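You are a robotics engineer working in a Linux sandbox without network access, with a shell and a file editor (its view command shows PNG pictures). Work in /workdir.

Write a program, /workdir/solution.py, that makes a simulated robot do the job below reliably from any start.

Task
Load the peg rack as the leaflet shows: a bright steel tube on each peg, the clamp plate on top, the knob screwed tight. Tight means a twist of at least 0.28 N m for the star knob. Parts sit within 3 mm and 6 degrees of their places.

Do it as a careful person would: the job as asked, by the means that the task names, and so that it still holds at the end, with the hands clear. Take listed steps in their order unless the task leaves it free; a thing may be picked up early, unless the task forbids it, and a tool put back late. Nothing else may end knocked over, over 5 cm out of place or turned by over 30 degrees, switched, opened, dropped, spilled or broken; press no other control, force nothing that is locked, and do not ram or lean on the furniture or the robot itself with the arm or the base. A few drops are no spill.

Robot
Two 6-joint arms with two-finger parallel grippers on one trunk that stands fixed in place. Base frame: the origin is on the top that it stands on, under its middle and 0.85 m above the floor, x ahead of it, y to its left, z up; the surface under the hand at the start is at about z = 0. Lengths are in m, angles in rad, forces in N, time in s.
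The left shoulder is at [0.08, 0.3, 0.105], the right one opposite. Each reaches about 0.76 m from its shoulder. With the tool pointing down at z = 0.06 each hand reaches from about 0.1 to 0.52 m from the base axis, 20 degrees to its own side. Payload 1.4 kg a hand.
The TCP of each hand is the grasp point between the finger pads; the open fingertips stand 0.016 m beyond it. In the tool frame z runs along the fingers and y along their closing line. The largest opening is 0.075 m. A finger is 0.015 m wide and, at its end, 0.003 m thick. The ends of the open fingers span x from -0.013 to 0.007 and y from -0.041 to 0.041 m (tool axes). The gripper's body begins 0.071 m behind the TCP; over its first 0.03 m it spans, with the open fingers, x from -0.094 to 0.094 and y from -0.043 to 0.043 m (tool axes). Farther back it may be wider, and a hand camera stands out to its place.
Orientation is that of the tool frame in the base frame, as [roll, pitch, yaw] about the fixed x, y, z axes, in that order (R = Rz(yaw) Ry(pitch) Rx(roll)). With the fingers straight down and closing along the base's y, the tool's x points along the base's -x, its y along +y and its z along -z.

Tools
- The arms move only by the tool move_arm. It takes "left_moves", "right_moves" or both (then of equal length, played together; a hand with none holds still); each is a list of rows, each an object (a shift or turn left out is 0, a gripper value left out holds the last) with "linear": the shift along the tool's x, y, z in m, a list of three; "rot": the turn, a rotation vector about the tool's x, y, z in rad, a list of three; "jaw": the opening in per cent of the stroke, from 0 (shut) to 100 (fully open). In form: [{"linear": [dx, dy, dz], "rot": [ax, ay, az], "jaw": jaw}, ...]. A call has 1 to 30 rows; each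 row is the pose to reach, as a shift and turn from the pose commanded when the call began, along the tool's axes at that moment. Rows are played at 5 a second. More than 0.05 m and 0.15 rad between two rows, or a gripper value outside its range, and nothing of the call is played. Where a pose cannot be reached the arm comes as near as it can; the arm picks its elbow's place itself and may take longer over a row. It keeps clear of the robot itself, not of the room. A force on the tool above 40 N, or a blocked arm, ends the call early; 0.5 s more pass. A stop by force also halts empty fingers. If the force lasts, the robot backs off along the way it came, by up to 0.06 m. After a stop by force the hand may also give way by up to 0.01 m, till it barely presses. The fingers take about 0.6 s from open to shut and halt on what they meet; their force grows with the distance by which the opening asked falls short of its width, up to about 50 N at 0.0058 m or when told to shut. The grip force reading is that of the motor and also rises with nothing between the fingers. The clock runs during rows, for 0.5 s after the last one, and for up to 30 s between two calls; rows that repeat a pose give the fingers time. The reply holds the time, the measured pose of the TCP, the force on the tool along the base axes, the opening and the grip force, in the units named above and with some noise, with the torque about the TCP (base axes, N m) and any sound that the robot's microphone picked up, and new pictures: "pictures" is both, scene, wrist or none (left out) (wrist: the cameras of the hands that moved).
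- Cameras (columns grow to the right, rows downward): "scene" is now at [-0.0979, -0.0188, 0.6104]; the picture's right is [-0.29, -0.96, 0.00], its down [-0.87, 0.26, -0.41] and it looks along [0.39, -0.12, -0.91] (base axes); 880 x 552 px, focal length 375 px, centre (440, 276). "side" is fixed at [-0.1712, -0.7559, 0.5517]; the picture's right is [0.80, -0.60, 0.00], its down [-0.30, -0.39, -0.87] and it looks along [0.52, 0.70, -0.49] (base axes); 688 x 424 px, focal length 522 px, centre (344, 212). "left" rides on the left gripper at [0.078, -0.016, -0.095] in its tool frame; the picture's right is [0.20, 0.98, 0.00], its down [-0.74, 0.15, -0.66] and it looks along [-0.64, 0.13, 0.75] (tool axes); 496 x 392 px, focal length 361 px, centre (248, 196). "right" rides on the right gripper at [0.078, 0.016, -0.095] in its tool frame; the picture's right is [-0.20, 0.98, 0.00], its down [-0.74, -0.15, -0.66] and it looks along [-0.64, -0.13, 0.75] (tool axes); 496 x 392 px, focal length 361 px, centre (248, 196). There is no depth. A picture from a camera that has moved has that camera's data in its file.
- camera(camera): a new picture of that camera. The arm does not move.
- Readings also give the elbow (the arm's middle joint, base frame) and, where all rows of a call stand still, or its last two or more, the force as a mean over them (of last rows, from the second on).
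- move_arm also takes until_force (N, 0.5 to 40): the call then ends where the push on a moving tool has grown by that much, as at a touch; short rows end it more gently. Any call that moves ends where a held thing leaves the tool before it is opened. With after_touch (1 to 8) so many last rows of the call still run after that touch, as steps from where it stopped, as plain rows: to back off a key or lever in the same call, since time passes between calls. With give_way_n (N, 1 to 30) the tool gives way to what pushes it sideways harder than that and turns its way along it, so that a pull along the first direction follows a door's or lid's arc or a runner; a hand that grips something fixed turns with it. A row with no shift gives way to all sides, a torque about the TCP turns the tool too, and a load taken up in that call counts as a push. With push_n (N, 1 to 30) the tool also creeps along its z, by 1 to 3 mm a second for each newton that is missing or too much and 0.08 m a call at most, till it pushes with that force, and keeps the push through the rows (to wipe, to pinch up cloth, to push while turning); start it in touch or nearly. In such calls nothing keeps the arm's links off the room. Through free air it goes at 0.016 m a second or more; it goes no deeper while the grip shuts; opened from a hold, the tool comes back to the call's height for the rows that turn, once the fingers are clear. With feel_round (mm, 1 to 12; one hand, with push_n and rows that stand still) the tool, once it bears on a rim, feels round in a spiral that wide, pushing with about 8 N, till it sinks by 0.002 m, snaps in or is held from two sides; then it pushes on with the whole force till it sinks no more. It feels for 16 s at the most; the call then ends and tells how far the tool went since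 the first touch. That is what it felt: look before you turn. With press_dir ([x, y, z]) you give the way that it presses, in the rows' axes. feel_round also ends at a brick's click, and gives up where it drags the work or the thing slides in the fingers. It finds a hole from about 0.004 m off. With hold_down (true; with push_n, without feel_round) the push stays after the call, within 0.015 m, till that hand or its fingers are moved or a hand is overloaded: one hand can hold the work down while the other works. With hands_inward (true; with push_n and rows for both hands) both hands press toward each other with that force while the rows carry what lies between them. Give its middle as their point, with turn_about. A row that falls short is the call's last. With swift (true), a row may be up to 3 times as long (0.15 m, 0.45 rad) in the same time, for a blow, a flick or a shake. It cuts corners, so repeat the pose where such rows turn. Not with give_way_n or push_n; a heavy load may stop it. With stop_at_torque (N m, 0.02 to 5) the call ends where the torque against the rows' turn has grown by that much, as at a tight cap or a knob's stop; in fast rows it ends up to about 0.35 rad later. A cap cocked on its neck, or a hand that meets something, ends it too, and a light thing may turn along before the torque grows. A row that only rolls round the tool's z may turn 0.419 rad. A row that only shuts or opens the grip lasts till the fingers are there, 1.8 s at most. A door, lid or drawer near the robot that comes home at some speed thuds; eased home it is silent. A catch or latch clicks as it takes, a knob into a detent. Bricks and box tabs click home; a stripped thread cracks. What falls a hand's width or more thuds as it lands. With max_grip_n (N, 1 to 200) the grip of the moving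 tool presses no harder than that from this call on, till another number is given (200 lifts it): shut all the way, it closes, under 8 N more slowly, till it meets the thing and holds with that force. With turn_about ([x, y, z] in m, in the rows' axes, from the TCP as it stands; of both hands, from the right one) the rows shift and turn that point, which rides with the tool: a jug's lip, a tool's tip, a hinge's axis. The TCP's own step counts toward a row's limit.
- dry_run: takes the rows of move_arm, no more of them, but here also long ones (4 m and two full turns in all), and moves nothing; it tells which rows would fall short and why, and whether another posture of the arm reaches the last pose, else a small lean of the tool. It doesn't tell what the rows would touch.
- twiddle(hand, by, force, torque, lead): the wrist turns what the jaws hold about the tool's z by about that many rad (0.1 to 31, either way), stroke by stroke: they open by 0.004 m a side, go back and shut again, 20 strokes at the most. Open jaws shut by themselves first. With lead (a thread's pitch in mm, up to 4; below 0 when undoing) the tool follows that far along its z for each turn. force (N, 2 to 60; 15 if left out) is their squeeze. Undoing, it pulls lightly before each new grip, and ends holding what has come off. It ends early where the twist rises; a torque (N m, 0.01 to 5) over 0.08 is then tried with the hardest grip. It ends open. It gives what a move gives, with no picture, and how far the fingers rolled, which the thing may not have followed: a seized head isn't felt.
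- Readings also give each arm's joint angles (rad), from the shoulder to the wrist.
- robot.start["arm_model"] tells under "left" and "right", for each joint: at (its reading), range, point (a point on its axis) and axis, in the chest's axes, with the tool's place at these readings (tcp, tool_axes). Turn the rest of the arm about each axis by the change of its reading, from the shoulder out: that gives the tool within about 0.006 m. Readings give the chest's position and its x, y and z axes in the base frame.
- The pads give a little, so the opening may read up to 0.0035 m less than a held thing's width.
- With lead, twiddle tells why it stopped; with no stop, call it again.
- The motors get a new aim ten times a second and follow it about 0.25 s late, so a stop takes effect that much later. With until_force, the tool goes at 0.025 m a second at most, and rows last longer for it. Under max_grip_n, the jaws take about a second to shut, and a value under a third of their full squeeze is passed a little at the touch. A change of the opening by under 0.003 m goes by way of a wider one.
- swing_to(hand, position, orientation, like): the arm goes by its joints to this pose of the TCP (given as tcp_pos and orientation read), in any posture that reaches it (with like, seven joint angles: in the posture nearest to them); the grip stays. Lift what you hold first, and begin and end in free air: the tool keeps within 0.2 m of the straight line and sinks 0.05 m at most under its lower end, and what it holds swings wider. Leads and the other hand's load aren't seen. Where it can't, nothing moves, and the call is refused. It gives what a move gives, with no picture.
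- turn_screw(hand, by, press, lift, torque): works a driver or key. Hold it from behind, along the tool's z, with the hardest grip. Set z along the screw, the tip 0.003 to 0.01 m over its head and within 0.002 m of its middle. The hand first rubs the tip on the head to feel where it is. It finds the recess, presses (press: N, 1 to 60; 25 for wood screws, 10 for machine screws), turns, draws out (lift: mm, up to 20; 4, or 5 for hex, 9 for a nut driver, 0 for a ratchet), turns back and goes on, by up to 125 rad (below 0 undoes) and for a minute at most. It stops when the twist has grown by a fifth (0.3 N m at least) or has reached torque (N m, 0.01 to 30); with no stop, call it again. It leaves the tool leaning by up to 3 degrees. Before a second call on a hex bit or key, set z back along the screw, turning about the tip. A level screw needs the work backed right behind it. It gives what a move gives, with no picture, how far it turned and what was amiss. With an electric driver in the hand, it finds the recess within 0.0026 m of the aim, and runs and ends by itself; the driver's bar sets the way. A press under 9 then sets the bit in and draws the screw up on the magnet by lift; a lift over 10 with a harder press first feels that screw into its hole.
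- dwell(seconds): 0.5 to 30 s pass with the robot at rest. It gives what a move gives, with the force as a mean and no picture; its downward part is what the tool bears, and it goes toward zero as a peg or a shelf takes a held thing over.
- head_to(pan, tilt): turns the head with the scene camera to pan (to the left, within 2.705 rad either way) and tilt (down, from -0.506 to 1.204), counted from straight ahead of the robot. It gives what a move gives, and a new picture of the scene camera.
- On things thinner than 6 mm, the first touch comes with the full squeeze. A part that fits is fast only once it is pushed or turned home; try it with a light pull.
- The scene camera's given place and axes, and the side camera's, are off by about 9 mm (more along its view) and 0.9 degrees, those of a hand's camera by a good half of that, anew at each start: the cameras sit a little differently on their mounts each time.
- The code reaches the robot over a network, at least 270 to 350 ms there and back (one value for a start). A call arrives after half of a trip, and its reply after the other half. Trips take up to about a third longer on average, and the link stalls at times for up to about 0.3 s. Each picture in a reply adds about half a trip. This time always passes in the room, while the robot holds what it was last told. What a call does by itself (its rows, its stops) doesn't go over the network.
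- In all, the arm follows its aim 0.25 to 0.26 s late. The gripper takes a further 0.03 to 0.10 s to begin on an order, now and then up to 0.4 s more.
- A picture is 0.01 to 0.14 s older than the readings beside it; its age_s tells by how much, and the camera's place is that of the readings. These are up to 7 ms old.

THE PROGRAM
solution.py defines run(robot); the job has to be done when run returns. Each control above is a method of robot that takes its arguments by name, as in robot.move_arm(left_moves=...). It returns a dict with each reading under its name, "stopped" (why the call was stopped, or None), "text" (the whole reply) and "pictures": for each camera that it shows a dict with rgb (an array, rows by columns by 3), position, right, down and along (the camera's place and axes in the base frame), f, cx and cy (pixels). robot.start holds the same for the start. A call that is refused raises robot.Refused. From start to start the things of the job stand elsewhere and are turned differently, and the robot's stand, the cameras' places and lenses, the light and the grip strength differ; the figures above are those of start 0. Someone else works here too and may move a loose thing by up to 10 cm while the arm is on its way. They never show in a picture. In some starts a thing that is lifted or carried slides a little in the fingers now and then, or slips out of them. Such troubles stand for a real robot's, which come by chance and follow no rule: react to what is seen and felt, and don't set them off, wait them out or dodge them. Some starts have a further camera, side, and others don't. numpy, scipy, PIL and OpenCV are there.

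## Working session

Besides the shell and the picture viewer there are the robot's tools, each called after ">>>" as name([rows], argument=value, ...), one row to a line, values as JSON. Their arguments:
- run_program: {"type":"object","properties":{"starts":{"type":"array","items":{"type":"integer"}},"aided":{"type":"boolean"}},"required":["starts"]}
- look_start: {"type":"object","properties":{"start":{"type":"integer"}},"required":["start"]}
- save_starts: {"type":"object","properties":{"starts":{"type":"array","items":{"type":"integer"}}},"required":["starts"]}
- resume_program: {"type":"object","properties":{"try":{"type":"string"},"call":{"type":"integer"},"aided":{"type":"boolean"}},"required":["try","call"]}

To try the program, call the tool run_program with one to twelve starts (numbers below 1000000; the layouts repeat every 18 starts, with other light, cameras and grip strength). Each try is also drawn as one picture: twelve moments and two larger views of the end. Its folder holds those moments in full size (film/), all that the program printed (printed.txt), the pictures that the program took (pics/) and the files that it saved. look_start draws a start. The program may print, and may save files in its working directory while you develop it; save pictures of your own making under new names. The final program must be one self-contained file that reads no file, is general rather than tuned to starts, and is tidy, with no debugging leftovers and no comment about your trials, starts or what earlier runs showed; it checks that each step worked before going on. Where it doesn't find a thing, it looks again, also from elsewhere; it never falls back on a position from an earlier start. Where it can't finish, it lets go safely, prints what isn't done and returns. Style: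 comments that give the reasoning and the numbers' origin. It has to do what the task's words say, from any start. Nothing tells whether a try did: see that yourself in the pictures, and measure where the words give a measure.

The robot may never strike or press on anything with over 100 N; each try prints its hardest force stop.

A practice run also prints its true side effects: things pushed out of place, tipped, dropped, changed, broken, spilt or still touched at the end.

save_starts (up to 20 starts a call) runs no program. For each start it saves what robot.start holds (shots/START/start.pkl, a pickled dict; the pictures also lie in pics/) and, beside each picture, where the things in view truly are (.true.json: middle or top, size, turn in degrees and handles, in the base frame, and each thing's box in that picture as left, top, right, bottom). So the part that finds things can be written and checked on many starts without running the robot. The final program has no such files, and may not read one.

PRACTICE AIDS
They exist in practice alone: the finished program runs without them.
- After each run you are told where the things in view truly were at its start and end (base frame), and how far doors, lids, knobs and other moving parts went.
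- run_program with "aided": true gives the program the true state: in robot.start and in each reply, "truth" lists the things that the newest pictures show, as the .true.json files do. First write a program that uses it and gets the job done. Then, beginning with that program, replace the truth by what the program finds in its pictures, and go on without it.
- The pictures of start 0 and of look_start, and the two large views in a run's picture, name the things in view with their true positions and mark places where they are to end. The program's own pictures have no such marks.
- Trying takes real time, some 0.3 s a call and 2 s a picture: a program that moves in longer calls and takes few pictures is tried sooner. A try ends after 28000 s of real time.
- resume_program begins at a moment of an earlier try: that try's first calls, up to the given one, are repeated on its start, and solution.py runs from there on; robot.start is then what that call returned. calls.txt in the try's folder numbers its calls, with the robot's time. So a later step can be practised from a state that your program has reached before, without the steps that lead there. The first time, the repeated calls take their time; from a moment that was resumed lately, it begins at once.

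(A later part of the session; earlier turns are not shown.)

```bash
cd /workdir; wc -l src/*.py dev/*.py; cat src/a_geom.py src/b_shapes.py src/c_view.py
```

```text
    72 src/a_geom.py
   204 src/b_shapes.py
   183 src/c_view.py
   186 src/d_bench.py
   268 src/e_arm.py
   186 src/f_plan.py
   484 src/g_job.py
    82 dev/base0.py
    48 dev/cal1.py
    55 dev/cal2.py
    34 dev/cal3.py
    60 dev/cal4.py
    63 dev/cal5.py
    16 dev/crops.py
    63 dev/dbg.py
    25 dev/err1.py
    25 dev/err2.py
    38 dev/err3.py
    18 dev/err4.py
    18 dev/err5.py
    39 dev/ex1.py
    57 dev/ex2.py
    46 dev/ex3.py
    52 dev/ex4.py
    28 dev/ex5.py
    19 dev/ex6.py
    19 dev/kin.py
    30 dev/mock.py
    12 dev/mont.py
     9 dev/rel.py
    26 dev/selfc.py
     9 dev/summ.py
    17 dev/t1.py
    19 dev/t2.py
    22 dev/t3.py
     9 dev/t4.py
    19 dev/tr.py
     3 dev/util.py
   129 dev/vis0.py
  2692 total
"""Load the peg rack: a bright tube on each peg, the clamp plate on top, the star knob tight.

The head camera finds the things. The hand cameras then measure each part just before it is
gripped, and measure part and rack in one picture just before they are joined. Every view of the
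rack also calibrates the arm, whose readings are some millimetres and degrees off. Each round
begins with a new look at the bench, so a part that was moved, missed or dropped is simply taken
again from where it then lies.

Lengths are in metres and angles in radians. A pose is a 4 x 4 matrix in the base frame.
"""
import cv2
import numpy as np
from numpy.linalg import inv, norm
from scipy.ndimage import distance_transform_edt, gaussian_filter1d, map_coordinates
from scipy.spatial.transform import Rotation

MM = 0.001
X, Y, Z = range(3)


class Setback(Exception):
    """A step did not work; the round is given up and the bench is looked at anew."""


# ---------------------------------------------------------------------------------- geometry

def shift(x=0.0, y=0.0, z=0.0):
    """A translation, or a stack of them."""
    T = np.tile(np.eye(4), np.broadcast(x, y, z).shape + (1, 1))
    T[..., X, 3], T[..., Y, 3], T[..., Z, 3] = x, y, z
    return T


def turn(axis, angle):
    """A rotation about a coordinate axis, or a stack of them."""
    T = np.tile(np.eye(4), np.shape(angle) + (1, 1))
    i, j = (axis + 1) % 3, (axis + 2) % 3
    T[..., i, i] = T[..., j, j] = np.cos(angle)
    T[..., j, i], T[..., i, j] = np.sin(angle), -np.sin(angle)
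    return T


def pose(position, rotation):
    T = shift(*position)
    T[:3, :3] = rotation
    return T


def nudge(x):
    """The pose given by a shift and a rotation vector."""
    return pose(x[:3], Rotation.from_rotvec(x[3:6]).as_matrix())


def change(A, B):
    """Shift and rotation vector that lead from pose A to pose B, in the axes of A."""
    D = inv(A) @ B
    return np.r_[D[:3, 3], Rotation.from_matrix(D[:3, :3]).as_rotvec()]


def apply(T, points):
    return points @ np.swapaxes(T[..., :3, :3], -1, -2) + T[..., None, :3, 3]


def around(count):
    """Unit vectors evenly spread round a circle."""
    angles = np.arange(count) * 2 * np.pi / count
    return np.c_[np.cos(angles), np.sin(angles)]


DOWN = turn(Y, np.pi)


# ------------------------------------------------------------------------ shapes of the things

# What sets the inner side of an edge off from the outer one, as weights of red, green and blue.
ANY, BRIGHT, DARK, BLUE, RED, GREEN, ON_GREEN = range(7)
CUES = np.array([(0, 0, 0), (.5, .5, .5), (-.5, -.5, -.5), (-1, 0, 1), (1, -.5, -.5),
                 (-1, 2, -1), (1, -2, 1)], np.float32)
NEAR, FAR = 1, -1   # an edge that counts only where it faces the camera, or faces away from it


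class Shape:
    """The edges that a thing shows in a picture. It is built in mm, with its axis along z."""

    def __init__(self, middle=0.0, outline_only=False):
        self.middle, self.outline_only = middle, outline_only
        self.solids = np.zeros((0, 5))   # cylinders that hide edges: x, y, radius, from z, to z
        self.walls = np.zeros((0, 6))    # points on cylinder flanks: x, y, z, radius, side, cue
        self.marks = np.zeros((0, 11))   # fixed edge points: place, tangent, outward, facing, cue

    def solid(self, radius, low, high, at=(0, 0)):
        row = np.array([*at, radius, low - self.middle, high - self.middle]) * MM
        self.solids = np.vstack([self.solids, row])

    def wall(self, radius, low, high, cue, count, at=(0, 0)):
        for z in np.linspace(low, high, 2 * count + 1)[1::2] - self.middle:
            rows = [[*np.array([*at, z, radius]) * MM, side, cue] for side in (-1, 1)]
            self.walls = np.vstack([self.walls, rows])

    def mark(self, place, z, outward, cue, facing=0):
        row = [*np.array([*place, z - self.middle]) * MM, -outward[1], outward[0], 0,
               *outward, 0, facing, cue]
        self.marks = np.vstack([self.marks, row])

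    def ring(self, radius, z, cue, count, at=(0, 0), facing=0):
        for outward in around(count):
            self.mark(at + radius * outward, z, outward, cue, facing)

    def edges(self, eye):
        """Edge points, tangents, outward directions and cues as seen from the point eye."""
        marks, walls = self.marks, self.walls
        away = eye[:2] - walls[:, :2]
        ratio = walls[:, 3] / (norm(away, axis=1) + 1e-9)
        angle = np.arctan2(away[:, 1], away[:, 0]) + walls[:, 4] * np.arccos(np.minimum(ratio, 1))
        flank = np.c_[np.cos(angle), np.sin(angle), 0 * angle]
        points = np.r_[marks[:, :3], walls[:, :3] + walls[:, 3:4] * flank]
        tangents = np.r_[marks[:, 3:6], np.tile([0, 0, 1.0], (len(walls), 1))]
        outward = np.r_[marks[:, 6:9], flank]
        facing = np.sum((eye - marks[:, :3]) * marks[:, 6:9], 1)
        shown = np.r_[marks[:, 9] * facing >= 0, ratio < 0.77]
        return points, tangents, outward, np.r_[marks[:, 10], walls[:, 5]].astype(int), shown

    def hides(self, eye, points, slack=0.3 * MM):
        """Whether the line of sight from eye to each point runs through one of the solids."""
        solids, ray = self.solids, (points - eye)[:, None]
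        start = eye[:2] - solids[:, :2]
        a = ray[..., X] ** 2 + ray[..., Y] ** 2 + 1e-12
        b = ray[..., X] * start[:, X] + ray[..., Y] * start[:, Y]
        square = b * b - a * ((start ** 2).sum(1) - (solids[:, 2] - slack) ** 2)
        root, rise = np.sqrt(np.maximum(square, 0)), ray[..., Z] + 1e-12
        low, high = (solids[:, 3] + slack - eye[Z]) / rise, (solids[:, 4] - slack - eye[Z]) / rise
        enter = np.maximum(np.maximum((-b - root) / a, np.minimum(low, high)), 0)
        leave = np.minimum(np.minimum((-b + root) / a, np.maximum(low, high)), 1)
        return ((square > 0) & (enter < leave)).any(1)


# The sizes below are those of the kit, measured by fitting these shapes to close pictures.
BOARD_HALF, BOARD_TOP = np.array([0.31, 0.08]), 0.012
PEGS = 50 * around(6)                                   # mm; the plate's pads lie on the same circle
DISC_TOP, PEG_TOP, STUD_TOP = 0.010, 0.034, 0.114       # above the rack's foot


def board_shape():
    shape = Shape()
    for k, outward in enumerate(around(4)):
        along = np.array([-outward[1], outward[0]])
        for t in np.linspace(-0.9, 0.9, 50 if k % 2 else 16):
            place = (outward + t * along) * BOARD_HALF / MM
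            shape.mark(place, 0, outward, GREEN, FAR)
            shape.mark(place, -5, outward, GREEN, NEAR)   # the side face fades to black
    return shape


def rack_shape():
    shape = Shape()
    shape.solid(71.5, 0, 9.5)
    shape.ring(72, 8.6, ON_GREEN, 90, facing=FAR)
    shape.ring(71.8, 1.3, ON_GREEN, 90, facing=NEAR)
    for peg in PEGS:
        shape.solid(11.25, 10, 31.2, peg)
        shape.solid(8.2, 30, 34, peg)
        shape.ring(11.25, 11, BLUE, 20, peg, NEAR)
        shape.wall(11.25, 12, 31, BLUE, 4, peg)
        shape.ring(11.25, 31.2, BLUE, 20, peg, FAR)
        shape.ring(8.2, 34, ANY, 16, peg, NEAR)
    shape.solid(7, 9, 70)
    shape.wall(7, 12, 70, ANY, 12)
    shape.ring(7, 70, ANY, 12, facing=NEAR)
    shape.solid(5, 70, 112)
    shape.wall(5, 78, 111, ANY, 12)
    shape.ring(4, 114, ANY, 14, facing=NEAR)
    shape.ring(5, 113, ANY, 14, facing=FAR)
    return shape


def tube_shape():
    shape = Shape(middle=30)
    shape.solid(15.7, 0.5, 59.5)
    shape.wall(15.7, 0, 60, ANY, 16)
    for z in (0.5, 59.5):
        shape.ring(15.7, z, ANY, 32)
        shape.ring(11.8, z, DARK, 32)
    return shape


def plate_shape():
    shape = Shape(middle=19)
    shape.solid(16, 10, 38)
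    shape.wall(16, 17, 38, ANY, 4)
    shape.ring(16, 38, ANY, 36)
    shape.ring(5.4, 38, DARK, 20)
    for pad, along in zip(PEGS, around(6)):
        shape.solid(15.5, 10, 16, pad)
        shape.ring(15.5, 16, ANY, 28, pad)
        for reach in (21, 31):
            shape.solid(7, 10, 15.7, reach * along)
        for reach in np.linspace(18, 33, 5):
            for side in (-1, 1):
                outward = side * np.array([-along[1], along[0]])
                shape.mark(reach * along + 7.1 * outward, 15.7, outward, BRIGHT)
    return shape


def knob_shape():
    # Red on red shows no edge, so only the outline counts, and the dark mouth of the thread.
    shape = Shape(middle=16, outline_only=True)
    shape.solid(12.8, 0, 19)
    shape.wall(12.8, 1, 16, RED, 6)
    shape.ring(12.8, 0, RED, 30)
    shape.ring(4.8, 0, DARK, 12)
    shape.solid(17.3, 19.5, 31)
    for k, lobe in enumerate(14.9 * around(7)):
        shape.solid(6.4, 19.5, 31, lobe)
        shape.wall(6.4, 20, 30.5, RED, 5, lobe)
        for angle in k * 2 * np.pi / 7 + np.linspace(-0.7, 0.7, 5):
            outward = np.array([np.cos(angle), np.sin(angle)])
            for z in (19.5, 31):
                shape.mark(lobe + 6.4 * outward, z, outward, RED)
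    return shape


def resting(height, lean=0.0, headings=(0,), spins=(0,)):
    """Poses in which a part can rest: its middle so high over the ground, its axis so leaning."""
    return [shift(z=height) @ turn(Z, heading) @ turn(Y, lean) @ turn(Z, spin)
            for heading in headings for spin in spins]


class Kind:
    """One kind of thing: how it looks, the room that it takes, how it rests and is gripped.

    bulk: cylinders round it, in mm from its foot. grip: the point of its axis, over its middle,
    that goes between the fingers, beyond the TCP by beyond, and lower by slant for each radian
    of tilt. tilts: the angles, in degrees, that the fingers may make with its axis.
    """

    def __init__(self, name, shape, bulk, height=0.0, width=0.0, rests=(),
                 grip=0.0, beyond=0.0, slant=0.0, tilts=(), pivot=0.08, seated=0.005):
        self.name, self.shape, self.height, self.width, self.rests = name, shape, height, width, rests
        self.grip, self.beyond, self.slant, self.tilts = grip, beyond, slant, tilts
        self.pivot, self.seated = pivot, seated
        self.tries = 8 if name=='star knob' else 3
        self.bulk = np.array(bulk) * MM - [0, 0, 0, height / 2, height / 2]


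COMPASS = np.arange(24) * np.pi / 12
BOARD = board_shape()
RACK = Kind("peg rack", rack_shape(),
            [(0, 0, 72, 0, 10), (0, 0, 6, 0, 114)] + [(*peg, 11.3, 0, 34) for peg in PEGS])
TUBE = Kind("tube", tube_shape(), [(0, 0, 15.5, 0, 60)], 0.060, 0.031,
            resting(0.030) + resting(0.0155, np.pi / 2, COMPASS[:12]),
            grip=0.018, beyond=0.005, slant=0.003, tilts=(-55, -45, -35, -18, 0, 18, 35, 45, 55))
PLATE = Kind("clamp plate", plate_shape(), [(0, 0, 16, 0, 38), (0, 0, 65.5, 0, 16)], 0.038, 0.032,
             resting(0.019, spins=np.arange(8) * np.pi / 24),
             grip=0.011, beyond=0.005, tilts=(-24, -12, 0, 12, 24))
# The knob stands on its stem or its head, leans on both, or lies on two of its lobes.
KNOB = Kind("star knob", knob_shape(), [(0, 0, 13, 0, 16), (0, 0, 21.3, 16, 32)], 0.032, 0.041,
            resting(0.016, spins=np.arange(4) * np.pi / 14)
            + resting(0.019, 1.12, COMPASS, [np.pi / 7])
            + resting(0.021, np.pi / 2, COMPASS, [np.pi / 7])
            + resting(0.016, np.pi, spins=np.arange(4) * np.pi / 14),
            grip=0.006, beyond=0.001, tilts=(-55, -45, -35, -20, 0, 20, 35, 45, 55), pivot=0.015, seated=0.0035)


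class Thing:
    def __init__(self, kind, T):
        self.kind, self.T = kind, T

    @property
    def place(self):
        return self.T[:3, 3]

    def moved(self, x):
        """Its pose after a shift x[:3], a lean x[3:5] about its middle and a spin x[5] about its axis."""
        return shift(*self.place) @ nudge(np.r_[x[:5], 0]) @ shift(*-self.place) @ self.T @ turn(Z, x[5])


# ---------------------------------------------------------------------------------- pictures

TABLE_LEVEL = 160.0   # pictures are scaled so that the bare table is a neutral grey of this level
MARGIN = 160          # pixels of blank round the edge fields, over twice the widest search


class Edges:
    """The points of some shapes' edges that a picture should show."""

    def __init__(self, rows):
        self.points, self.pixels, self.normals, self.cues, self.body = map(np.concatenate, zip(*rows))


class View:
    """A picture, with the pose of its camera."""

    def __init__(self, picture):
        image = picture["rgb"].astype(np.float32)
        sample = image[::4, ::4].reshape(-1, 3)
        low, high = sample.min(1), sample.max(1)
        greenish = sample[:, 1] > 1.03 * np.maximum(sample[:, 0], sample[:, 2])
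        table = sample[(high < 245) & (low > 70) & (low > 0.62 * high) & ~greenish]
        self.image = image * np.float32(TABLE_LEVEL / np.median(table, 0) if len(table) > 50 else 1)
        self.focal = picture["f"]
        self.centre = np.array([picture["cx"], picture["cy"]]) - 0.5   # array indices are pixel middles
        U, _, V = np.linalg.svd(np.array([picture["right"], picture["down"], picture["along"]]).T)
        self.pose = pose(picture["position"], U @ V)
        self.free = np.ones(image.shape[:2], bool)
        self.fields = {}

    def pixels(self, points):
        """Where points, given in the camera's frame, lie in the picture."""
        return points[..., :2] / np.maximum(points[..., 2:], 1e-3) * self.focal + self.centre

    def project(self, points):
        return self.pixels(apply(inv(self.pose), points))

    def rays(self, pixels):
        return (pixels - self.centre) / self.focal @ self.pose[:3, :2].T + self.pose[:3, Z]

    def nearest(self, pixel, place):
        """The point on a pixel's ray that is nearest to a place whose height is well known."""
        weights, ray, eye = np.array([1, 1, 25]), self.rays(pixel), self.pose[:3, 3]
        return eye + ray * (weights * ray @ (place - eye)) / (weights * ray @ ray)

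    def ground(self, pixels, z):
        """Where the rays through pixels meet the level z."""
        rays = self.rays(pixels)
        return self.pose[:3, 3] + rays * (z - self.pose[Z, 3]) / np.minimum(rays[..., 2:], -1e-3)

    def lookup(self, array, pixels):
        rows, columns = self.free.shape
        return array[np.clip(pixels[..., 1] + 0.5, 0, rows - 1).astype(int),
                     np.clip(pixels[..., 0] + 0.5, 0, columns - 1).astype(int)]

    def shows(self, pixels):
        inside = (pixels > 2) & (pixels < np.array(self.free.shape[::-1]) - 3)
        return inside[..., 0] & inside[..., 1] & self.lookup(self.free, pixels)

    def cover(self, hulls, grow):
        """A mask of the convex hulls of sets of pixels, grown by so many pixels."""
        mask = np.zeros(self.free.shape, np.uint8)
        for hull in hulls:
            cv2.fillConvexPoly(mask, cv2.convexHull(np.clip(hull, -5000, 5000).round().astype(np.int32)), 1)
        return cv2.dilate(mask, np.ones((2 * grow + 1,) * 2, np.uint8)) > 0

    def silhouette(self, thing, grow):
        circle = around(12)
        hulls = [np.concatenate([np.c_[(x, y) + radius * circle, [z] * 12] for z in (low, high)])
                 for x, y, radius, low, high in thing.kind.bulk]
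        return self.cover([self.project(apply(thing.T, hull)) for hull in hulls], grow)

    def edges(self, shapes, poses, clip=True):
        """The edges in sight of shapes at these poses in the camera's frame."""
        rows, back = [], [inv(T) for T in poses]
        for k, (shape, T) in enumerate(zip(shapes, poses)):
            eye = back[k][:3, 3]
            points, tangents, outward, cues, shown = shape.edges(eye)
            across = np.cross(points - eye, tangents)
            across *= np.sign(np.sum(across * outward, 1, keepdims=True))
            across /= norm(across, axis=1, keepdims=True) + 1e-12
            if shape.outline_only:
                shown &= (cues == DARK) | ~shape.hides(eye, 2 * (points + 0.4 * MM * across) - eye)
            seen = apply(T, points)
            pixels = self.pixels(seen)
            if clip:
                shown &= self.shows(pixels)
            for other, B in zip(shapes, back):
                shown[shown] = ~other.hides(B[:3, 3], apply(B, seen[shown]))
            normals = (across @ T[:3, :3].T)[:, :2]
            normals /= norm(normals, axis=1, keepdims=True) + 1e-12
            rows.append([a[shown] for a in (points, pixels, normals, cues, np.full(len(cues), k))])
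        return Edges(rows)

    def hide(self, mask):
        self.free = self.free & ~mask
        for field in self.fields.values():
            field[MARGIN:-MARGIN, MARGIN:-MARGIN][mask] = 0

    def field(self, cue, blur):
        """Each pixel's edge direction as a complex number, short where the edge is faint."""
        if (cue, blur) not in self.fields:
            smooth = cv2.GaussianBlur(self.image, (0, 0), 0.8 * blur)
            slope = np.gradient(smooth, axis=1) + 1j * np.gradient(smooth, axis=0)
            faint = 3.0 / blur   # grey levels a pixel, well over the cameras' grain
            if cue == ANY:       # squaring drops the sign
                value = (slope ** 2).mean(2) / ((abs(slope) ** 2).mean(2) + faint ** 2)
            else:
                slope = slope @ CUES[cue]
                value = -slope / np.hypot(abs(slope), 2 * faint)
            self.fields[cue, blur] = np.pad(value * self.free, MARGIN).astype(np.complex64)
        return self.fields[cue, blur]

    def slide(self, edges, reach, blur):
        """The shift within reach pixels at which the picture bears the edges out best, and how
        well it does: 1 at best, about 0 by chance."""
        steps = np.arange(-int(reach / blur), int(reach / blur) + 1) * blur
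        shifts = np.stack(np.meshgrid(steps, steps), -1).reshape(-1, 2)
        size = np.array(self.free.shape[::-1])
        stride = np.array([1, size[0] + 2 * MARGIN])
        index = (np.clip(edges.pixels, -MARGIN / 2, size + MARGIN / 2) + MARGIN + 0.5).astype(int) @ stride
        scores = np.zeros(len(shifts))
        for cue in np.unique(edges.cues):
            mine = edges.cues == cue
            wanted = (edges.normals[mine] @ [1, -1j]) ** (2 if cue == ANY else 1)
            seen = self.field(cue, blur).take((shifts @ stride)[:, None] + index[mine])
            scores += (seen @ wanted.astype(np.complex64)).real
        return shifts[scores.argmax()], scores.max() / max(len(index), 1)

    def match(self, edges, reach):
        """How far along its normal each edge point's best edge lies, and a weight for that."""
        half = int(2.5 * reach + 3)
        steps, normals = np.arange(-half, half + 0.1, 0.5), edges.normals
        profile = 0
        for side in (-1, 0, 1):
            start = edges.pixels + side * normals[:, ::-1] * [1, -1]
            grid = (start[:, None] + normals[:, None] * steps[:, None]).astype(np.float32)
            profile = profile + cv2.remap(self.image, grid, None, cv2.INTER_LINEAR,
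                                          borderMode=cv2.BORDER_REPLICATE) / 3
        slope = -2 * gaussian_filter1d(profile, 1.2, axis=1, order=1, mode="nearest")
        strength = np.where((edges.cues == ANY)[:, None], norm(slope, axis=2),
                            np.einsum("nsc,nc->ns", slope, CUES[edges.cues]))
        a, b, c = strength[:, :-2], strength[:, 1:-1], strength[:, 2:]
        weight = ((b > a) & (b >= c) & (b > 2.5)) * b / (abs(b) + 12)
        best = np.argmax(weight * np.exp(-0.5 * (steps[1:-1] / reach) ** 2), 1)
        a, b, c, weight = (array[np.arange(len(best)), best] for array in (a, b, c, weight))
        peak = np.clip((a - c) / np.minimum(a - 2 * b + c, -1e-6), -1, 1)
        return steps[best + 1] + 0.25 * peak, weight

    def fit(self, shapes, poses, prior, start=None, reaches=(4, 3, 2, 1.5, 1, 1)):
        """Robust least squares for the x with which shapes at poses(x) lie on the picture's edges.

        prior is the covariance of x about zero. Returns x, its covariance, and for each shape
        how many edge points were borne out to a pixel and how many are in sight.
        """
        stiff = inv(prior)
        x = np.zeros(len(prior)) if start is None else np.array(start, float)
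        for reach in reaches:
            edges = self.edges(shapes, poses(x))
            if len(edges.cues) < 8:
                return x, prior, np.zeros(len(shapes)), np.zeros(len(shapes))

            def along(x):
                T = np.array(poses(x))[edges.body]
                return np.sum(self.pixels(apply(T, edges.points[:, None])[:, 0]) * edges.normals, 1)

            offset, weight = self.match(edges, reach)
            J = (np.array([along(x + step) for step in 1e-5 * np.eye(len(x))]) - along(x)).T / 1e-5
            step = np.zeros(len(x))
            for scale in reach * np.array([1, 0.7, 0.5, 0.5]):
                JW = J.T * weight / (1 + ((offset - J @ step) / scale) ** 2) ** 2
                step = np.linalg.solve(JW @ J + stiff, JW @ offset - stiff @ x)
            x = x + step
        good = (weight > 0.2) & (abs(offset - J @ step) < 1)
        borne, seen = (np.bincount(edges.body, weights, len(shapes)) for weights in (good, None))
        return x, inv(JW @ J + stiff), borne, seen


def spread(*sigmas):
    """The covariance of independent errors of these sizes."""
    return np.diag(np.hstack(sigmas) ** 2.0)
```

```bash
cd /workdir; cat src/d_bench.py src/e_arm.py
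```

```text
# --------------------------------------------------------------------------------- the bench

class Bench:
    """What is known of the things on the bench, and how they are found in pictures."""

    def __init__(self):
        self.board = self.rack = None
        self.loose, self.mounted = [], []
        self.distance = None

    def level(self, place):
        """The height of the ground at places: that of the kit's board, or the table's."""
        local = (np.asarray(place)[..., :2] - self.board[:2, 3]) @ self.board[:2, :2]
        return np.where((abs(local) < BOARD_HALF).all(-1), BOARD_TOP, 0.0)

    def find_kit(self, view):
        """Finds the board and the rack on it. Returns how the camera truly sits, or None."""
        red, green, blue = np.moveaxis(cv2.blur(view.image, (3, 3)), 2, 0)
        rows, columns = np.nonzero((green > 1.25 * red) & (green > 1.15 * blue) & (green > 35))
        board = view.ground(np.c_[columns, rows], BOARD_TOP)[:, :2]
        board = board[within_reach(board)]
        if len(board) < 3000:
            return None
        board = board[norm(board - np.median(board, 0), axis=1) < 0.45]
        axis = np.linalg.eigh(np.cov(board.T))[1][:, 1]
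        heading = turn(Z, np.arctan2(axis[1], axis[0]))
        rows, columns = np.nonzero((blue > 1.6 * red) & (blue > 1.2 * green) & (blue > 70))
        pegs = view.ground(np.c_[columns, rows], BOARD_TOP + PEG_TOP - 0.008)[:, :2]
        pegs = pegs[(abs((pegs - board.mean(0)) @ heading[:2, :2]) < [0.2, 0.08]).all(1)]
        if len(pegs) < 100:
            return None
        kit = shift(*np.median(pegs, 0), BOARD_TOP) @ heading
        middle = view.project(kit[None, :3, 3])
        slid, _ = view.slide(view.edges([RACK.shape], [inv(view.pose) @ kit]), 30, 1)
        kit[:3, 3] = view.ground(middle + slid, BOARD_TOP)

        def flat(x):
            return shift(*x[:2]) @ turn(Z, x[2])

        def poses(x):
            board = inv(view.pose @ nudge(x[:6])) @ kit @ flat(x[6:9])
            return [board, board @ flat(x[9:])]

        # The camera is off by 9 mm and 0.9 degrees; the rack sits square in the board's middle.
        prior = spread([0.007, 0.007, 0.012], [0.012] * 3, [0.03, 0.03, 0.1], [0.002, 0.002, 0.02])
        x, _, borne, seen = view.fit([BOARD, RACK.shape], poses, prior, reaches=(10, 7, 5, 3, 2, 1.5, 1, 1))
        if (borne <= 0.4 * seen).any():
            return None
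        self.board = kit @ flat(x[6:9])
        self.rack = Thing(RACK, self.board @ flat(x[9:]))
        return nudge(x[:6])

    def refine(self, view, thing, others=(), slack=0.001, reaches=(3, 2, 1.5, 1, 1)):
        """Fits a resting thing to the picture. Returns its new pose and the share borne out."""
        kind, (x, y, z), back = thing.kind, thing.place, inv(view.pose)
        standing = abs(thing.T[Z, Z]) > 0.95
        # A standing tube or knob is plumb. The plate may lie askew over the edge of the board,
        # and so may whatever has fallen over.
        lean = 0.01 if standing and kind is not PLATE else 0.1
        prior = spread([0.01, 0.01, slack if lean < 0.1 else slack + 0.003], [lean, lean, 0.3], 0.5)

        def moved(v):
            return shift(x, y, z) @ nudge(v) @ shift(-x, -y, -z) @ thing.T @ turn(Z, v[6])

        shapes = [kind.shape] + [screen(other) for other in others]
        v, _, borne, seen = view.fit(shapes, lambda v: [back @ moved(v)] + [back @ other.T for other in others],
                                  prior, reaches=reaches)
        return moved(v), borne[0] / max(seen[0], 1)

    def spot(self, view, kind, seeds, reach, blur):
        """Tries the kind's resting poses round some places. Returns the things that might be
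        there, the likeliest first."""
        back, found = inv(view.pose), []
        for seed in seeds:
            for level in set(self.level(seed[:2] + 0.025 * around(4))):
              for rest in kind.rests:
                T = shift(*seed[:2], level) @ rest
                slid, score = view.slide(view.edges([kind.shape], [back @ T], clip=False), reach, blur)
                if score > 0.25:
                    T[:3, 3] = view.nearest(view.project(T[None, :3, 3])[0] + slid, T[:3, 3])
                    if level in self.level(T[:2, 3] + 0.006 * around(4)):
                        found.append((score, Thing(kind, T)))
        return [thing for _, thing in sorted(found, key=lambda entry: -entry[0])]

    def pick_out(self, view, candidates, count, blur, slack):
        """Takes the best borne out of the candidates, one by one. What a thing covers is then
        hidden, so that no edge is explained twice."""
        tried, kept = [], []
        for thing in candidates:
            twins = sum(norm(thing.place - place) < 0.02 for place, _ in tried)
            if twins < thing.kind.tries and len(tried) < (count + 3) * thing.kind.tries and looks_right(view, thing):
                place = thing.place.copy()
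                thing.T, _ = self.refine(view, thing, slack=slack, reaches=blur * np.array([2, 1.5, 1]))
                tried.append((place, thing))
        left = [thing for _, thing in tried if looks_right(view, thing)]
        while left and len(kept) < count:
            scores = [view.slide(view.edges([thing.kind.shape], [inv(view.pose) @ thing.T], clip=False), 0, blur)[1]
                      for thing in left]
            thing = left.pop(int(np.argmax(scores)))
            thing.score = max(scores)
            if thing.score < LIKELY:
                break
            kept.append(thing)
            view.hide(view.silhouette(thing, 0))
            left = [other for other in left if norm(other.place - thing.place) > 0.025]
        return kept

    def search(self, view, kind, count, wanted):
        """Looks for up to count things of a kind, wherever wanted(places) holds."""
        # Blur by the scale of the picture, so that a tube is about 20 blurred pixels wide.
        distance = norm(view.ground(view.centre, 0) - view.pose[:3, 3])
        blur = int(np.clip(round(view.focal * TUBE.width / distance / 20), 1, 3))
        reach = (20 if kind is PLATE else 10) * blur
        if kind is KNOB:
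            _, _, sizes, seeds = cv2.connectedComponentsWithStats((is_red(view.image) & view.free).astype(np.uint8))
            seeds = seeds[1:][sizes[1:, cv2.CC_STAT_AREA] > 60 * blur ** 2]
        else:
            rows, columns = view.free.shape
            seeds = np.mgrid[reach:columns:2 * reach, reach:rows:2 * reach].reshape(2, -1).T.astype(float)
            edgy = abs(view.field(ANY, blur)[MARGIN:-MARGIN, MARGIN:-MARGIN]) > 0.5
            bright = view.image.min(2) > 0.7 * TABLE_LEVEL
            busy = cv2.blur((edgy & bright).astype(np.float32), (2 * reach + 9,) * 2)
            seeds = seeds[view.lookup(busy, seeds) > 0.03]
        seeds = view.ground(seeds, 0.025)
        seeds = seeds[wanted(seeds)]
        return self.pick_out(view, self.spot(view, kind, seeds, reach, blur), count, blur, 0.002)

    def map_clutter(self, view):
        """Maps what else stands about: all that is dark or coloured and no part of the kit.

        Things stand on the table, so a spot is taken up to the height to which the plumb line
        over it keeps within such pixels. That includes what lies hidden behind them.
        """
        red, green, blue = np.moveaxis(cv2.blur(view.image, (3, 3)), 2, 0)
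        known = np.any([view.silhouette(thing, 2) for thing in [self.rack] + self.mounted + self.loose], 0)
        board = (green > 1.15 * red) & (green > 1.1 * blue) & (green > 25)
        odd = (((green < 0.45 * TABLE_LEVEL) | (red > 1.4 * green)) & ~board & ~known).astype(np.uint8)
        odd = cv2.morphologyEx(cv2.morphologyEx(odd, cv2.MORPH_CLOSE, np.ones((3, 3))), cv2.MORPH_OPEN, np.ones((7, 7)))
        outlines = cv2.findContours(odd, cv2.RETR_EXTERNAL, cv2.CHAIN_APPROX_SIMPLE)[0]
        odd = cv2.drawContours(odd, outlines, -1, 1, -1) > 0
        pixels = view.project(CELLS.reshape(-1, 3)).reshape(CELLS.shape[:3] + (2,))
        inside = ((pixels > 0) & (pixels < view.free.shape[::-1])).all(-1)
        taken = np.logical_and.accumulate(view.lookup(odd | known, pixels) & inside, 2)
        taken &= view.lookup(odd, pixels[:, :, :1])
        # The leaflet, too pale to be mapped so, stands 0.3 m behind the rack; no part lies that far.
        taken |= (CELLS[..., X] > self.rack.place[X] + 0.3) & (CELLS[..., Z] < 0.27)
        self.taken = taken  #D
        self.distance = CELL * np.where(taken, 0.5 - distance_transform_edt(taken), distance_transform_edt(~taken) - 0.5)


LIKELY = 0.25


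def is_red(image):
    """The knob's bright red; the fixture board beside the kit is a much darker one."""
    return (image[..., 0] > 1.9 * image[..., 1:].max(-1)) & (image[..., 0] > 0.5 * TABLE_LEVEL)


def looks_right(view, thing):
    """Whether the picture shows the thing's colour where it would be: red, or bright steel."""
    inside = cv2.erode(view.silhouette(thing, 0).astype(np.uint8), np.ones((3, 3), np.uint8)) > 0
    colours = view.image[inside & view.free]
    if len(colours) < 30:
        return False
    if thing.kind is KNOB:
        return is_red(colours).mean() > 0.4
    return np.percentile(colours.min(1), 85) > 0.5 * TABLE_LEVEL


def screen(thing):
    """A shape that hides what the thing hides, with no edges of its own."""
    shape = Shape()
    shape.solids = thing.kind.shape.solids
    return shape


def within_reach(places):
    """Whether places lie before the robot, where one of its hands might get to them."""
    x, y = places[..., X], abs(places[..., Y])
    return (x > 0.02) & (np.hypot(x - 0.06, y - 0.3) < 0.66)


CELL = 0.008
CELLS = np.moveaxis(np.mgrid[0:0.68:CELL, -0.96:0.96:CELL, 0:0.32:CELL], 0, -1)


# ----------------------------------------------------------------------------------- the arms

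# Link lengths and joint ranges are those of robot.start["arm_model"], in the plane of the arm:
# turn, shoulder, elbow, wrist pitch, wrist yaw, roll.
UPPER_ARM, FOREARM, WRIST, TCP = 0.264, (-0.06, 0.245), 0.074, (0.044, 0.0, 0.166)
SHOULDER = (0.02, 0.0, 0.105)
LOWEST = np.array([-2.58, -1.535, 0.035, -1.535, -1.535, -2.059])
HIGHEST = np.array([2.58, 2.059, 3.054, 1.535, 1.535, 2.059])
PARK = np.array([0, -0.6, 1.5, 0.1, 0, 0])   # upright, out of the head camera's way
# Rows go astray where the wrist comes over the first joint's axis, so it is kept this far before it.
WRIST_OUT = 0.07
# By how much friction makes each joint trail its command, measured by driving it to and fro.
DRAG = np.array([7, 15, 13, 14, 10, 9]) * 1e-3
# The errors of an arm's calibration (see Arm) to begin with, the readings' 2 to 6 degrees being
# mostly the wrist's, and what they change by from pose to pose, by sag and play.
UNCALIBRATED = spread([0.012, 0.012, 0.005], [0.015, 0.015, 0.02], [0.015, 0.01, 0.012, 0.02, 0.04, 0.05], [0.0] * 6)
DRIFT = spread([0.0005] * 3, [0.0] * 3, [0.001, 0.001, 0.002, 0.003, 0.002, 0.003], [0.0] * 6)
STROKE = 0.075
# Corners of a finger's outline: x, distance outward from its gripping face, z (tool axes).
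FINGER_BACK = np.array([(5.8, 2.6, 15.6), (5.7, 7.6, -11.8), (5.8, 20.9, -43.9)]) * MM
FINGER_FACE = np.array([(4.8, 0, 15.6), (-7.1, -0.3, 13.5), (-41.9, 1.6, -25.1)]) * MM


def links(q):
    """Frames of forearm, wrist and tool over the arm's foot, for joint angles or a stack of them."""
    q = np.moveaxis(q, -1, 0)
    forearm = turn(Z, q[0]) @ shift(*SHOULDER) @ turn(Y, q[1]) @ shift(z=UPPER_ARM) @ turn(Y, q[2])
    wrist = forearm @ shift(FOREARM[0], 0, FOREARM[1]) @ turn(Y, q[3]) @ shift(z=WRIST)
    return forearm, wrist, wrist @ turn(X, q[4]) @ turn(Z, q[5]) @ shift(*TCP)


def angles_for(T):
    """The joint angles that put the tool at T over the arm's foot; NaN where it is out of reach."""
    centre = T[..., :3, 3] - T[..., :3, :3] @ TCP
    swivel = np.arctan2(centre[..., Y], centre[..., X])
    M = turn(Z, -swivel) @ T
    pitch = np.arctan2(M[..., X, Z], M[..., Z, Z]) % (2 * np.pi)
    out = np.hypot(centre[..., X], centre[..., Y]) - SHOULDER[X] - WRIST * np.sin(pitch)
    up = centre[..., Z] - SHOULDER[Z] - WRIST * np.cos(pitch)
    length = np.hypot(*FOREARM)
    cosine = (out ** 2 + up ** 2 - UPPER_ARM ** 2 - length ** 2) / (2 * UPPER_ARM * length)
    able = (abs(cosine) < 0.99) & (np.hypot(centre[..., X], centre[..., Y]) > WRIST_OUT)
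    bend = np.arccos(np.where(able, cosine, np.nan))
    shoulder = np.arctan2(out, up) - np.arctan2(length * np.sin(bend), UPPER_ARM + length * cosine)
    elbow = bend - np.arctan2(*FOREARM)
    return np.stack([swivel, shoulder, elbow, pitch - shoulder - elbow,
                     -np.arcsin(np.clip(M[..., Y, Z], -1, 1)), np.arctan2(M[..., Y, X], M[..., Y, Y])], -1)


def finger_shape(gap):
    shape = Shape()
    for side in (-1, 1):
        back, face = ((corners + [0, gap / 2, 0]) * [1, side, 1] for corners in (FINGER_BACK, FINGER_FACE))
        for a, b, outward, count in ((*back[:2], side, 14), (*back[1:], side, 24),
                                     (*face[:2], -side, 6), (*face[1:], -side, 24)):
            for point in np.linspace(a, b, 2 * count + 1)[1::2]:
                shape.marks = np.vstack([shape.marks, [*point, *(b - a), 0, outward, 0, 0, DARK]])
    return shape


def hand_balls(gap):
    """Balls (x, y, z, radius) that fill the hand, from pictures of it; the fingers are wedges."""
    finger = [(x, radius, z, radius) for z, radius, xs in (
        (14.5, 1.5, (-6, 0, 5)), (5, 2.5, (-13, -4, 4)), (-3, 3, (-19, -8, 3)), (-12, 4, (-26, -12, 2)),
        (-25, 6.5, (-36, -18, 0)), (-40, 10, (-52, -28, -4)), (-60, 14, (-78, -54, -30, -6))) for x in xs]
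    finger = np.array(finger) * MM + [0, gap / 2, 0, 0]
    rail = [(x, y, -90, 22) for x in (-76, -44, -12) for y in (-28, 0, 28)]
    motor = [(-44, 0, z, 36) for z in (-120, -150, -185)]
    camera = [(88, -18, -106, 24), (88, 18, -106, 24), (45, 0, -125, 20), (10, 0, -135, 20)]
    return np.r_[finger, finger * [1, -1, 1, 1], np.array(rail + motor + camera) * MM]


WRIST_BALLS = np.array([(-62, 0, 0, 45), (0, 0, -74, 48)]) * MM
FOREARM_BALLS = np.array([(-60, 0, 175, 42), (-60, 0, 105, 42), (-25, 0, 20, 60)]) * MM


class Arm:
    """One arm with its hand camera. Joint angles q are always those that the motors read."""

    def __init__(self, robot, hand):
        self.robot, self.hand, self.side = robot, hand, 1 if hand == "left" else -1
        self.note(robot.start)
        self.aim, self.command = self.q, self.q
        self.way, self.offset = np.zeros(6), np.zeros(6)
        self.foot = shift(0.06, 0.3 * self.side)
        tool = pose(self.reply[hand + "_tcp_pos"],
                    Rotation.from_euler("xyz", self.reply[hand + "_orientation"]).as_matrix())
        self.given_mount = inv(tool) @ View(self.reply["pictures"][hand]).pose
        # The errors of the foot's pose, of the joints' zeros and of the camera's mount. The
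        # foot's also take up what the head camera got wrong, as that sets the frame in which the
        # things are known.
        self.error = np.zeros(18)
        self.doubt = UNCALIBRATED + spread([0.0] * 12, [0.005, 0.005, 0.007], [0.007] * 3)
        self.mount_known, self.viewpoints, self.failures = False, [], []
        self.load = self.source = None   # the part in the hand, and the tool's pose where it was taken
        self.refuge = None               # during close work, the pose in free air to draw back to
        self.view()

    def note(self, reply):
        joints, flip = reply[self.hand + "_joint angles"], -self.side   # the left arm is mirrored
        self.q = np.array([flip * joints[0], joints[1], joints[3], joints[4],
                           flip * (joints[5] - np.pi / 2), flip * joints[6]])
        self.gap, self.reply = reply[self.hand + "_finger_gap"], reply

    def grips(self, kind):
        """Whether the shut fingers hold something of this kind's width; the pads give by up to 3.5 mm."""
        return -0.005 < self.gap - kind.width < 0.003

    def tool(self, q=None, error=None):
        """The true pose of the tool, as well as it is known."""
        error = self.error if error is None else error
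        return self.foot @ nudge(error) @ links((self.q if q is None else q) + error[6:12])[2]

    def mount(self, error=None):
        """The camera's pose in the tool's frame."""
        return self.given_mount @ nudge((self.error if error is None else error)[12:])

    def camera(self, error=None):
        return self.tool(error=error) @ self.mount(error)

    def solve(self, T, margin=0.02):
        """The joint angles for true tool poses; NaN where a joint would come too near its stop."""
        q = angles_for(inv(self.foot @ nudge(self.error)) @ T) - self.error[6:12]
        return np.where(((q > LOWEST + margin) & (q < HIGHEST - margin)).all(-1, keepdims=True), q, np.nan)

    def above(self, q, rise):
        """Joint angles that put the tool so much higher than q does. Where the wrist cannot keep
        it as upright there, it leans out from the arm's foot."""
        T = self.tool(q)
        pivot = shift(*T[:3, 3]) @ turn(Z, q[0])
        poses = shift(z=rise) @ pivot @ turn(Y, -0.04 * np.arange(8)) @ inv(pivot) @ T
        return next((raised for raised in self.solve(poses) if np.isfinite(raised[0])), q)

    def balls(self, q, gap, load=np.zeros((0, 4))):
        """Middles and radii of the balls that fill arm, hand and load at these joint angles."""
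        groups = FOREARM_BALLS, WRIST_BALLS, np.r_[hand_balls(gap), load]
        foot = self.foot @ nudge(self.error)
        middles = [apply(foot @ frame, group[:, :3]) for frame, group in zip(links(q + self.error[6:12]), groups)]
        return np.concatenate(middles, -2), np.concatenate(groups)[:, 3]

    # Seeing

    def view(self):
        """The picture of the last reply, posed by the calibration and with the fingers masked."""
        view = View(self.reply["pictures"][self.hand])
        if self.gap > 0.07 and not self.mount_known:
            self.find_mount(view)
        hulls = []
        for side in (-1, 1):
            (tip, knee, root), face = FINGER_BACK, FINGER_FACE
            middle = [knee, knee * [1, 0, 1], (-0.029, 0, knee[Z])]
            for corners in ([tip, *face[:2]], [root, (0.006, 0.03, -0.075), (0.006, 0, -0.075), (-0.066, 0, -0.055)]):
                corners = (np.array(corners + middle) + [0, self.gap / 2, 0]) * [1, side, 1]
                hulls.append(view.pixels(apply(inv(self.mount()), corners)))
        view.hide(view.cover(hulls, 3))
        view.pose = self.camera()
        return view

    def find_mount(self, view):
        """Measures how the camera sits on the hand, from where it sees the open fingers."""
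        shapes, fits = [finger_shape(self.gap)], []

        def poses(x):
            return [inv(self.mount() @ nudge(x))]

        for ahead in np.arange(-18, 19, 4) * MM:
            start = np.array([0, 0, ahead, 0, 0, 0])
            slid, _ = view.slide(view.edges(shapes, poses(start)), 70, 2)
            start[:2] = -slid / view.focal * (0.105 - ahead)   # the fingers are about 0.105 m away
            fits.append(view.fit(shapes, poses, self.prior(self.mount), start, (8, 6, 4, 3, 2, 1.5, 1, 1)))
        x, covariance, borne, seen = max(fits, key=lambda fit: fit[2][0])
        log('mount',self.hand,(x*1000).round(1),borne,seen)  #D
        if borne[0] > 0.6 * seen[0]:
            self.learn(self.mount, x, covariance)
            self.mount_known = True

    def slope(self, frame):
        """How the pose frame(error) follows from the errors."""
        return np.array([change(frame(), frame(self.error + step)) for step in 1e-5 * np.eye(18)]).T / 1e-5

    def prior(self, frame):
        """The covariance of that pose."""
        J = self.slope(frame)
        return J @ (self.doubt + DRIFT) @ J.T

    def learn(self, frame, seen, covariance):
        """A Kalman step: a fit with prior(frame) has put the pose at this nudge from frame()."""
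        prior = self.prior(frame)
        gain = (self.doubt + DRIFT) @ self.slope(frame).T @ inv(prior)
        self.error = self.error + gain @ seen
        self.doubt = self.doubt + DRIFT - gain @ (prior - covariance) @ gain.T

    # Moving

    def move(self, path=(), gap=None, rest=1, look=False):
        """Plays joint angles, one row each, and then rests so many rows.

        Each joint is commanded past its goal by its drag, in the way that it is going.
        """
        commands = [self.command]
        for q in path:
            self.way = np.where(abs(q - self.aim) > 3e-4, np.sign(q - self.aim), self.way)
            self.aim, command = q, np.clip(q + self.offset + DRAG * self.way, LOWEST, HIGHEST)
            steps = int(stride(np.array([commands[-1], command]), 0.046, 0.138)[0]) + 1
            commands += list(np.linspace(commands[-1], command, steps + 1)[1:])
        commands = commands[1:] + commands[-1:] * rest
        for first in range(0, len(commands), 30):
            chunk, start = commands[first:first + 30], links(self.command)[2]
            rows = [{"linear": step[:3].tolist(), "rot": step[3:].tolist()}
                    for step in (change(start, T) for T in links(np.array(chunk))[2])]
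            if gap is not None:
                for row in rows:
                    row["jaw"] = float(np.clip(100 * gap / STROKE, 0, 100))
            pictures = "wrist" if look and first + 30 >= len(commands) else "none"
            self.note(self.robot.move_arm(**{self.hand + "_moves": rows}, pictures=pictures))
            self.command = chunk[-1]
            if self.reply["stopped"] or abs(self.q - self.command)[:5].max() > 0.15:
                reason = self.reply["stopped"] or "it does not follow its rows"
                self.take_over()
                raise Setback(f"the {self.hand} arm was stopped: {reason}")

    def take_over(self):
        """Rows count from the commanded pose, which isn't told after a stop or the robot's own
        routines. So the arm is sent to where it stands, which makes that pose known again."""
        self.aim = self.command = np.clip(self.q, LOWEST, HIGHEST)
        self.way, self.offset = np.zeros(6), np.zeros(6)
        T = self.foot @ links(self.command)[2]
        self.note(self.robot.swing_to(hand=self.hand, position=T[:3, 3].tolist(),
                                      orientation=Rotation.from_matrix(T[:3, :3]).as_euler("xyz").tolist()))

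    def line(self, goal, step=0.008, start=None):
        """Joint angles along the straight line to the pose goal, from where the tool was last sent."""
        start = self.tool(self.aim) if start is None else start
        way = change(start, goal)
        count = int(max(norm(way[:3]) / step, norm(way[3:]) / (5 * step))) + 1
        path = self.solve(np.array([start @ nudge(way * k / count) for k in range(1, count + 1)]), -0.02)
        if np.isnan(path).any():
            raise Setback(f"the {self.hand} arm cannot follow a straight line")
        return path

    def settle(self, goal, onward, within, tries=4, **options):
        """Comes to rest at a pose close by, ready to go on in the direction onward.

        Friction is repeatable only while no joint turns back. So the joints take a run-up in the
        way that they will go next, and each try is shifted by part of the miss before it.
        """
        behind = shift(*-0.005 * np.asarray(onward)) @ goal
        start, end = self.line(behind)[-1], self.line(goal)[-1]
        way = np.where(abs(end - start) > 3e-4, np.sign(end - start), np.where(end < self.aim, -1, 1))
        for _ in range(tries):
            run_up = np.linspace(start - 0.008 * way, end, 4)
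            self.move(np.r_[self.line(behind)[:-1], run_up[:1], run_up], **options)
            self.offset = np.clip(self.offset + 0.6 * (end - self.q), -0.04, 0.04)
            miss = self.tool()[:3, 3] - goal[:3, 3]
            if norm(miss) > 0.012:
                raise Setback(f"the {self.hand} hand is held up")
            if norm(np.cross(miss, onward)) < within and abs(miss @ onward) < 0.002:
                break


def stride(path, length, angle):
    """The steps of a joint path, in units of so much way or turn of the tool, whichever is more."""
    T = links(path)[2]
    steps = inv(T[:-1]) @ T[1:]
    turned = np.arccos(np.clip((np.trace(steps, axis1=1, axis2=2) - 2) / 2, -1, 1))
    return np.maximum(norm(steps[:, :3, 3], axis=1) / length, turned / angle)
```

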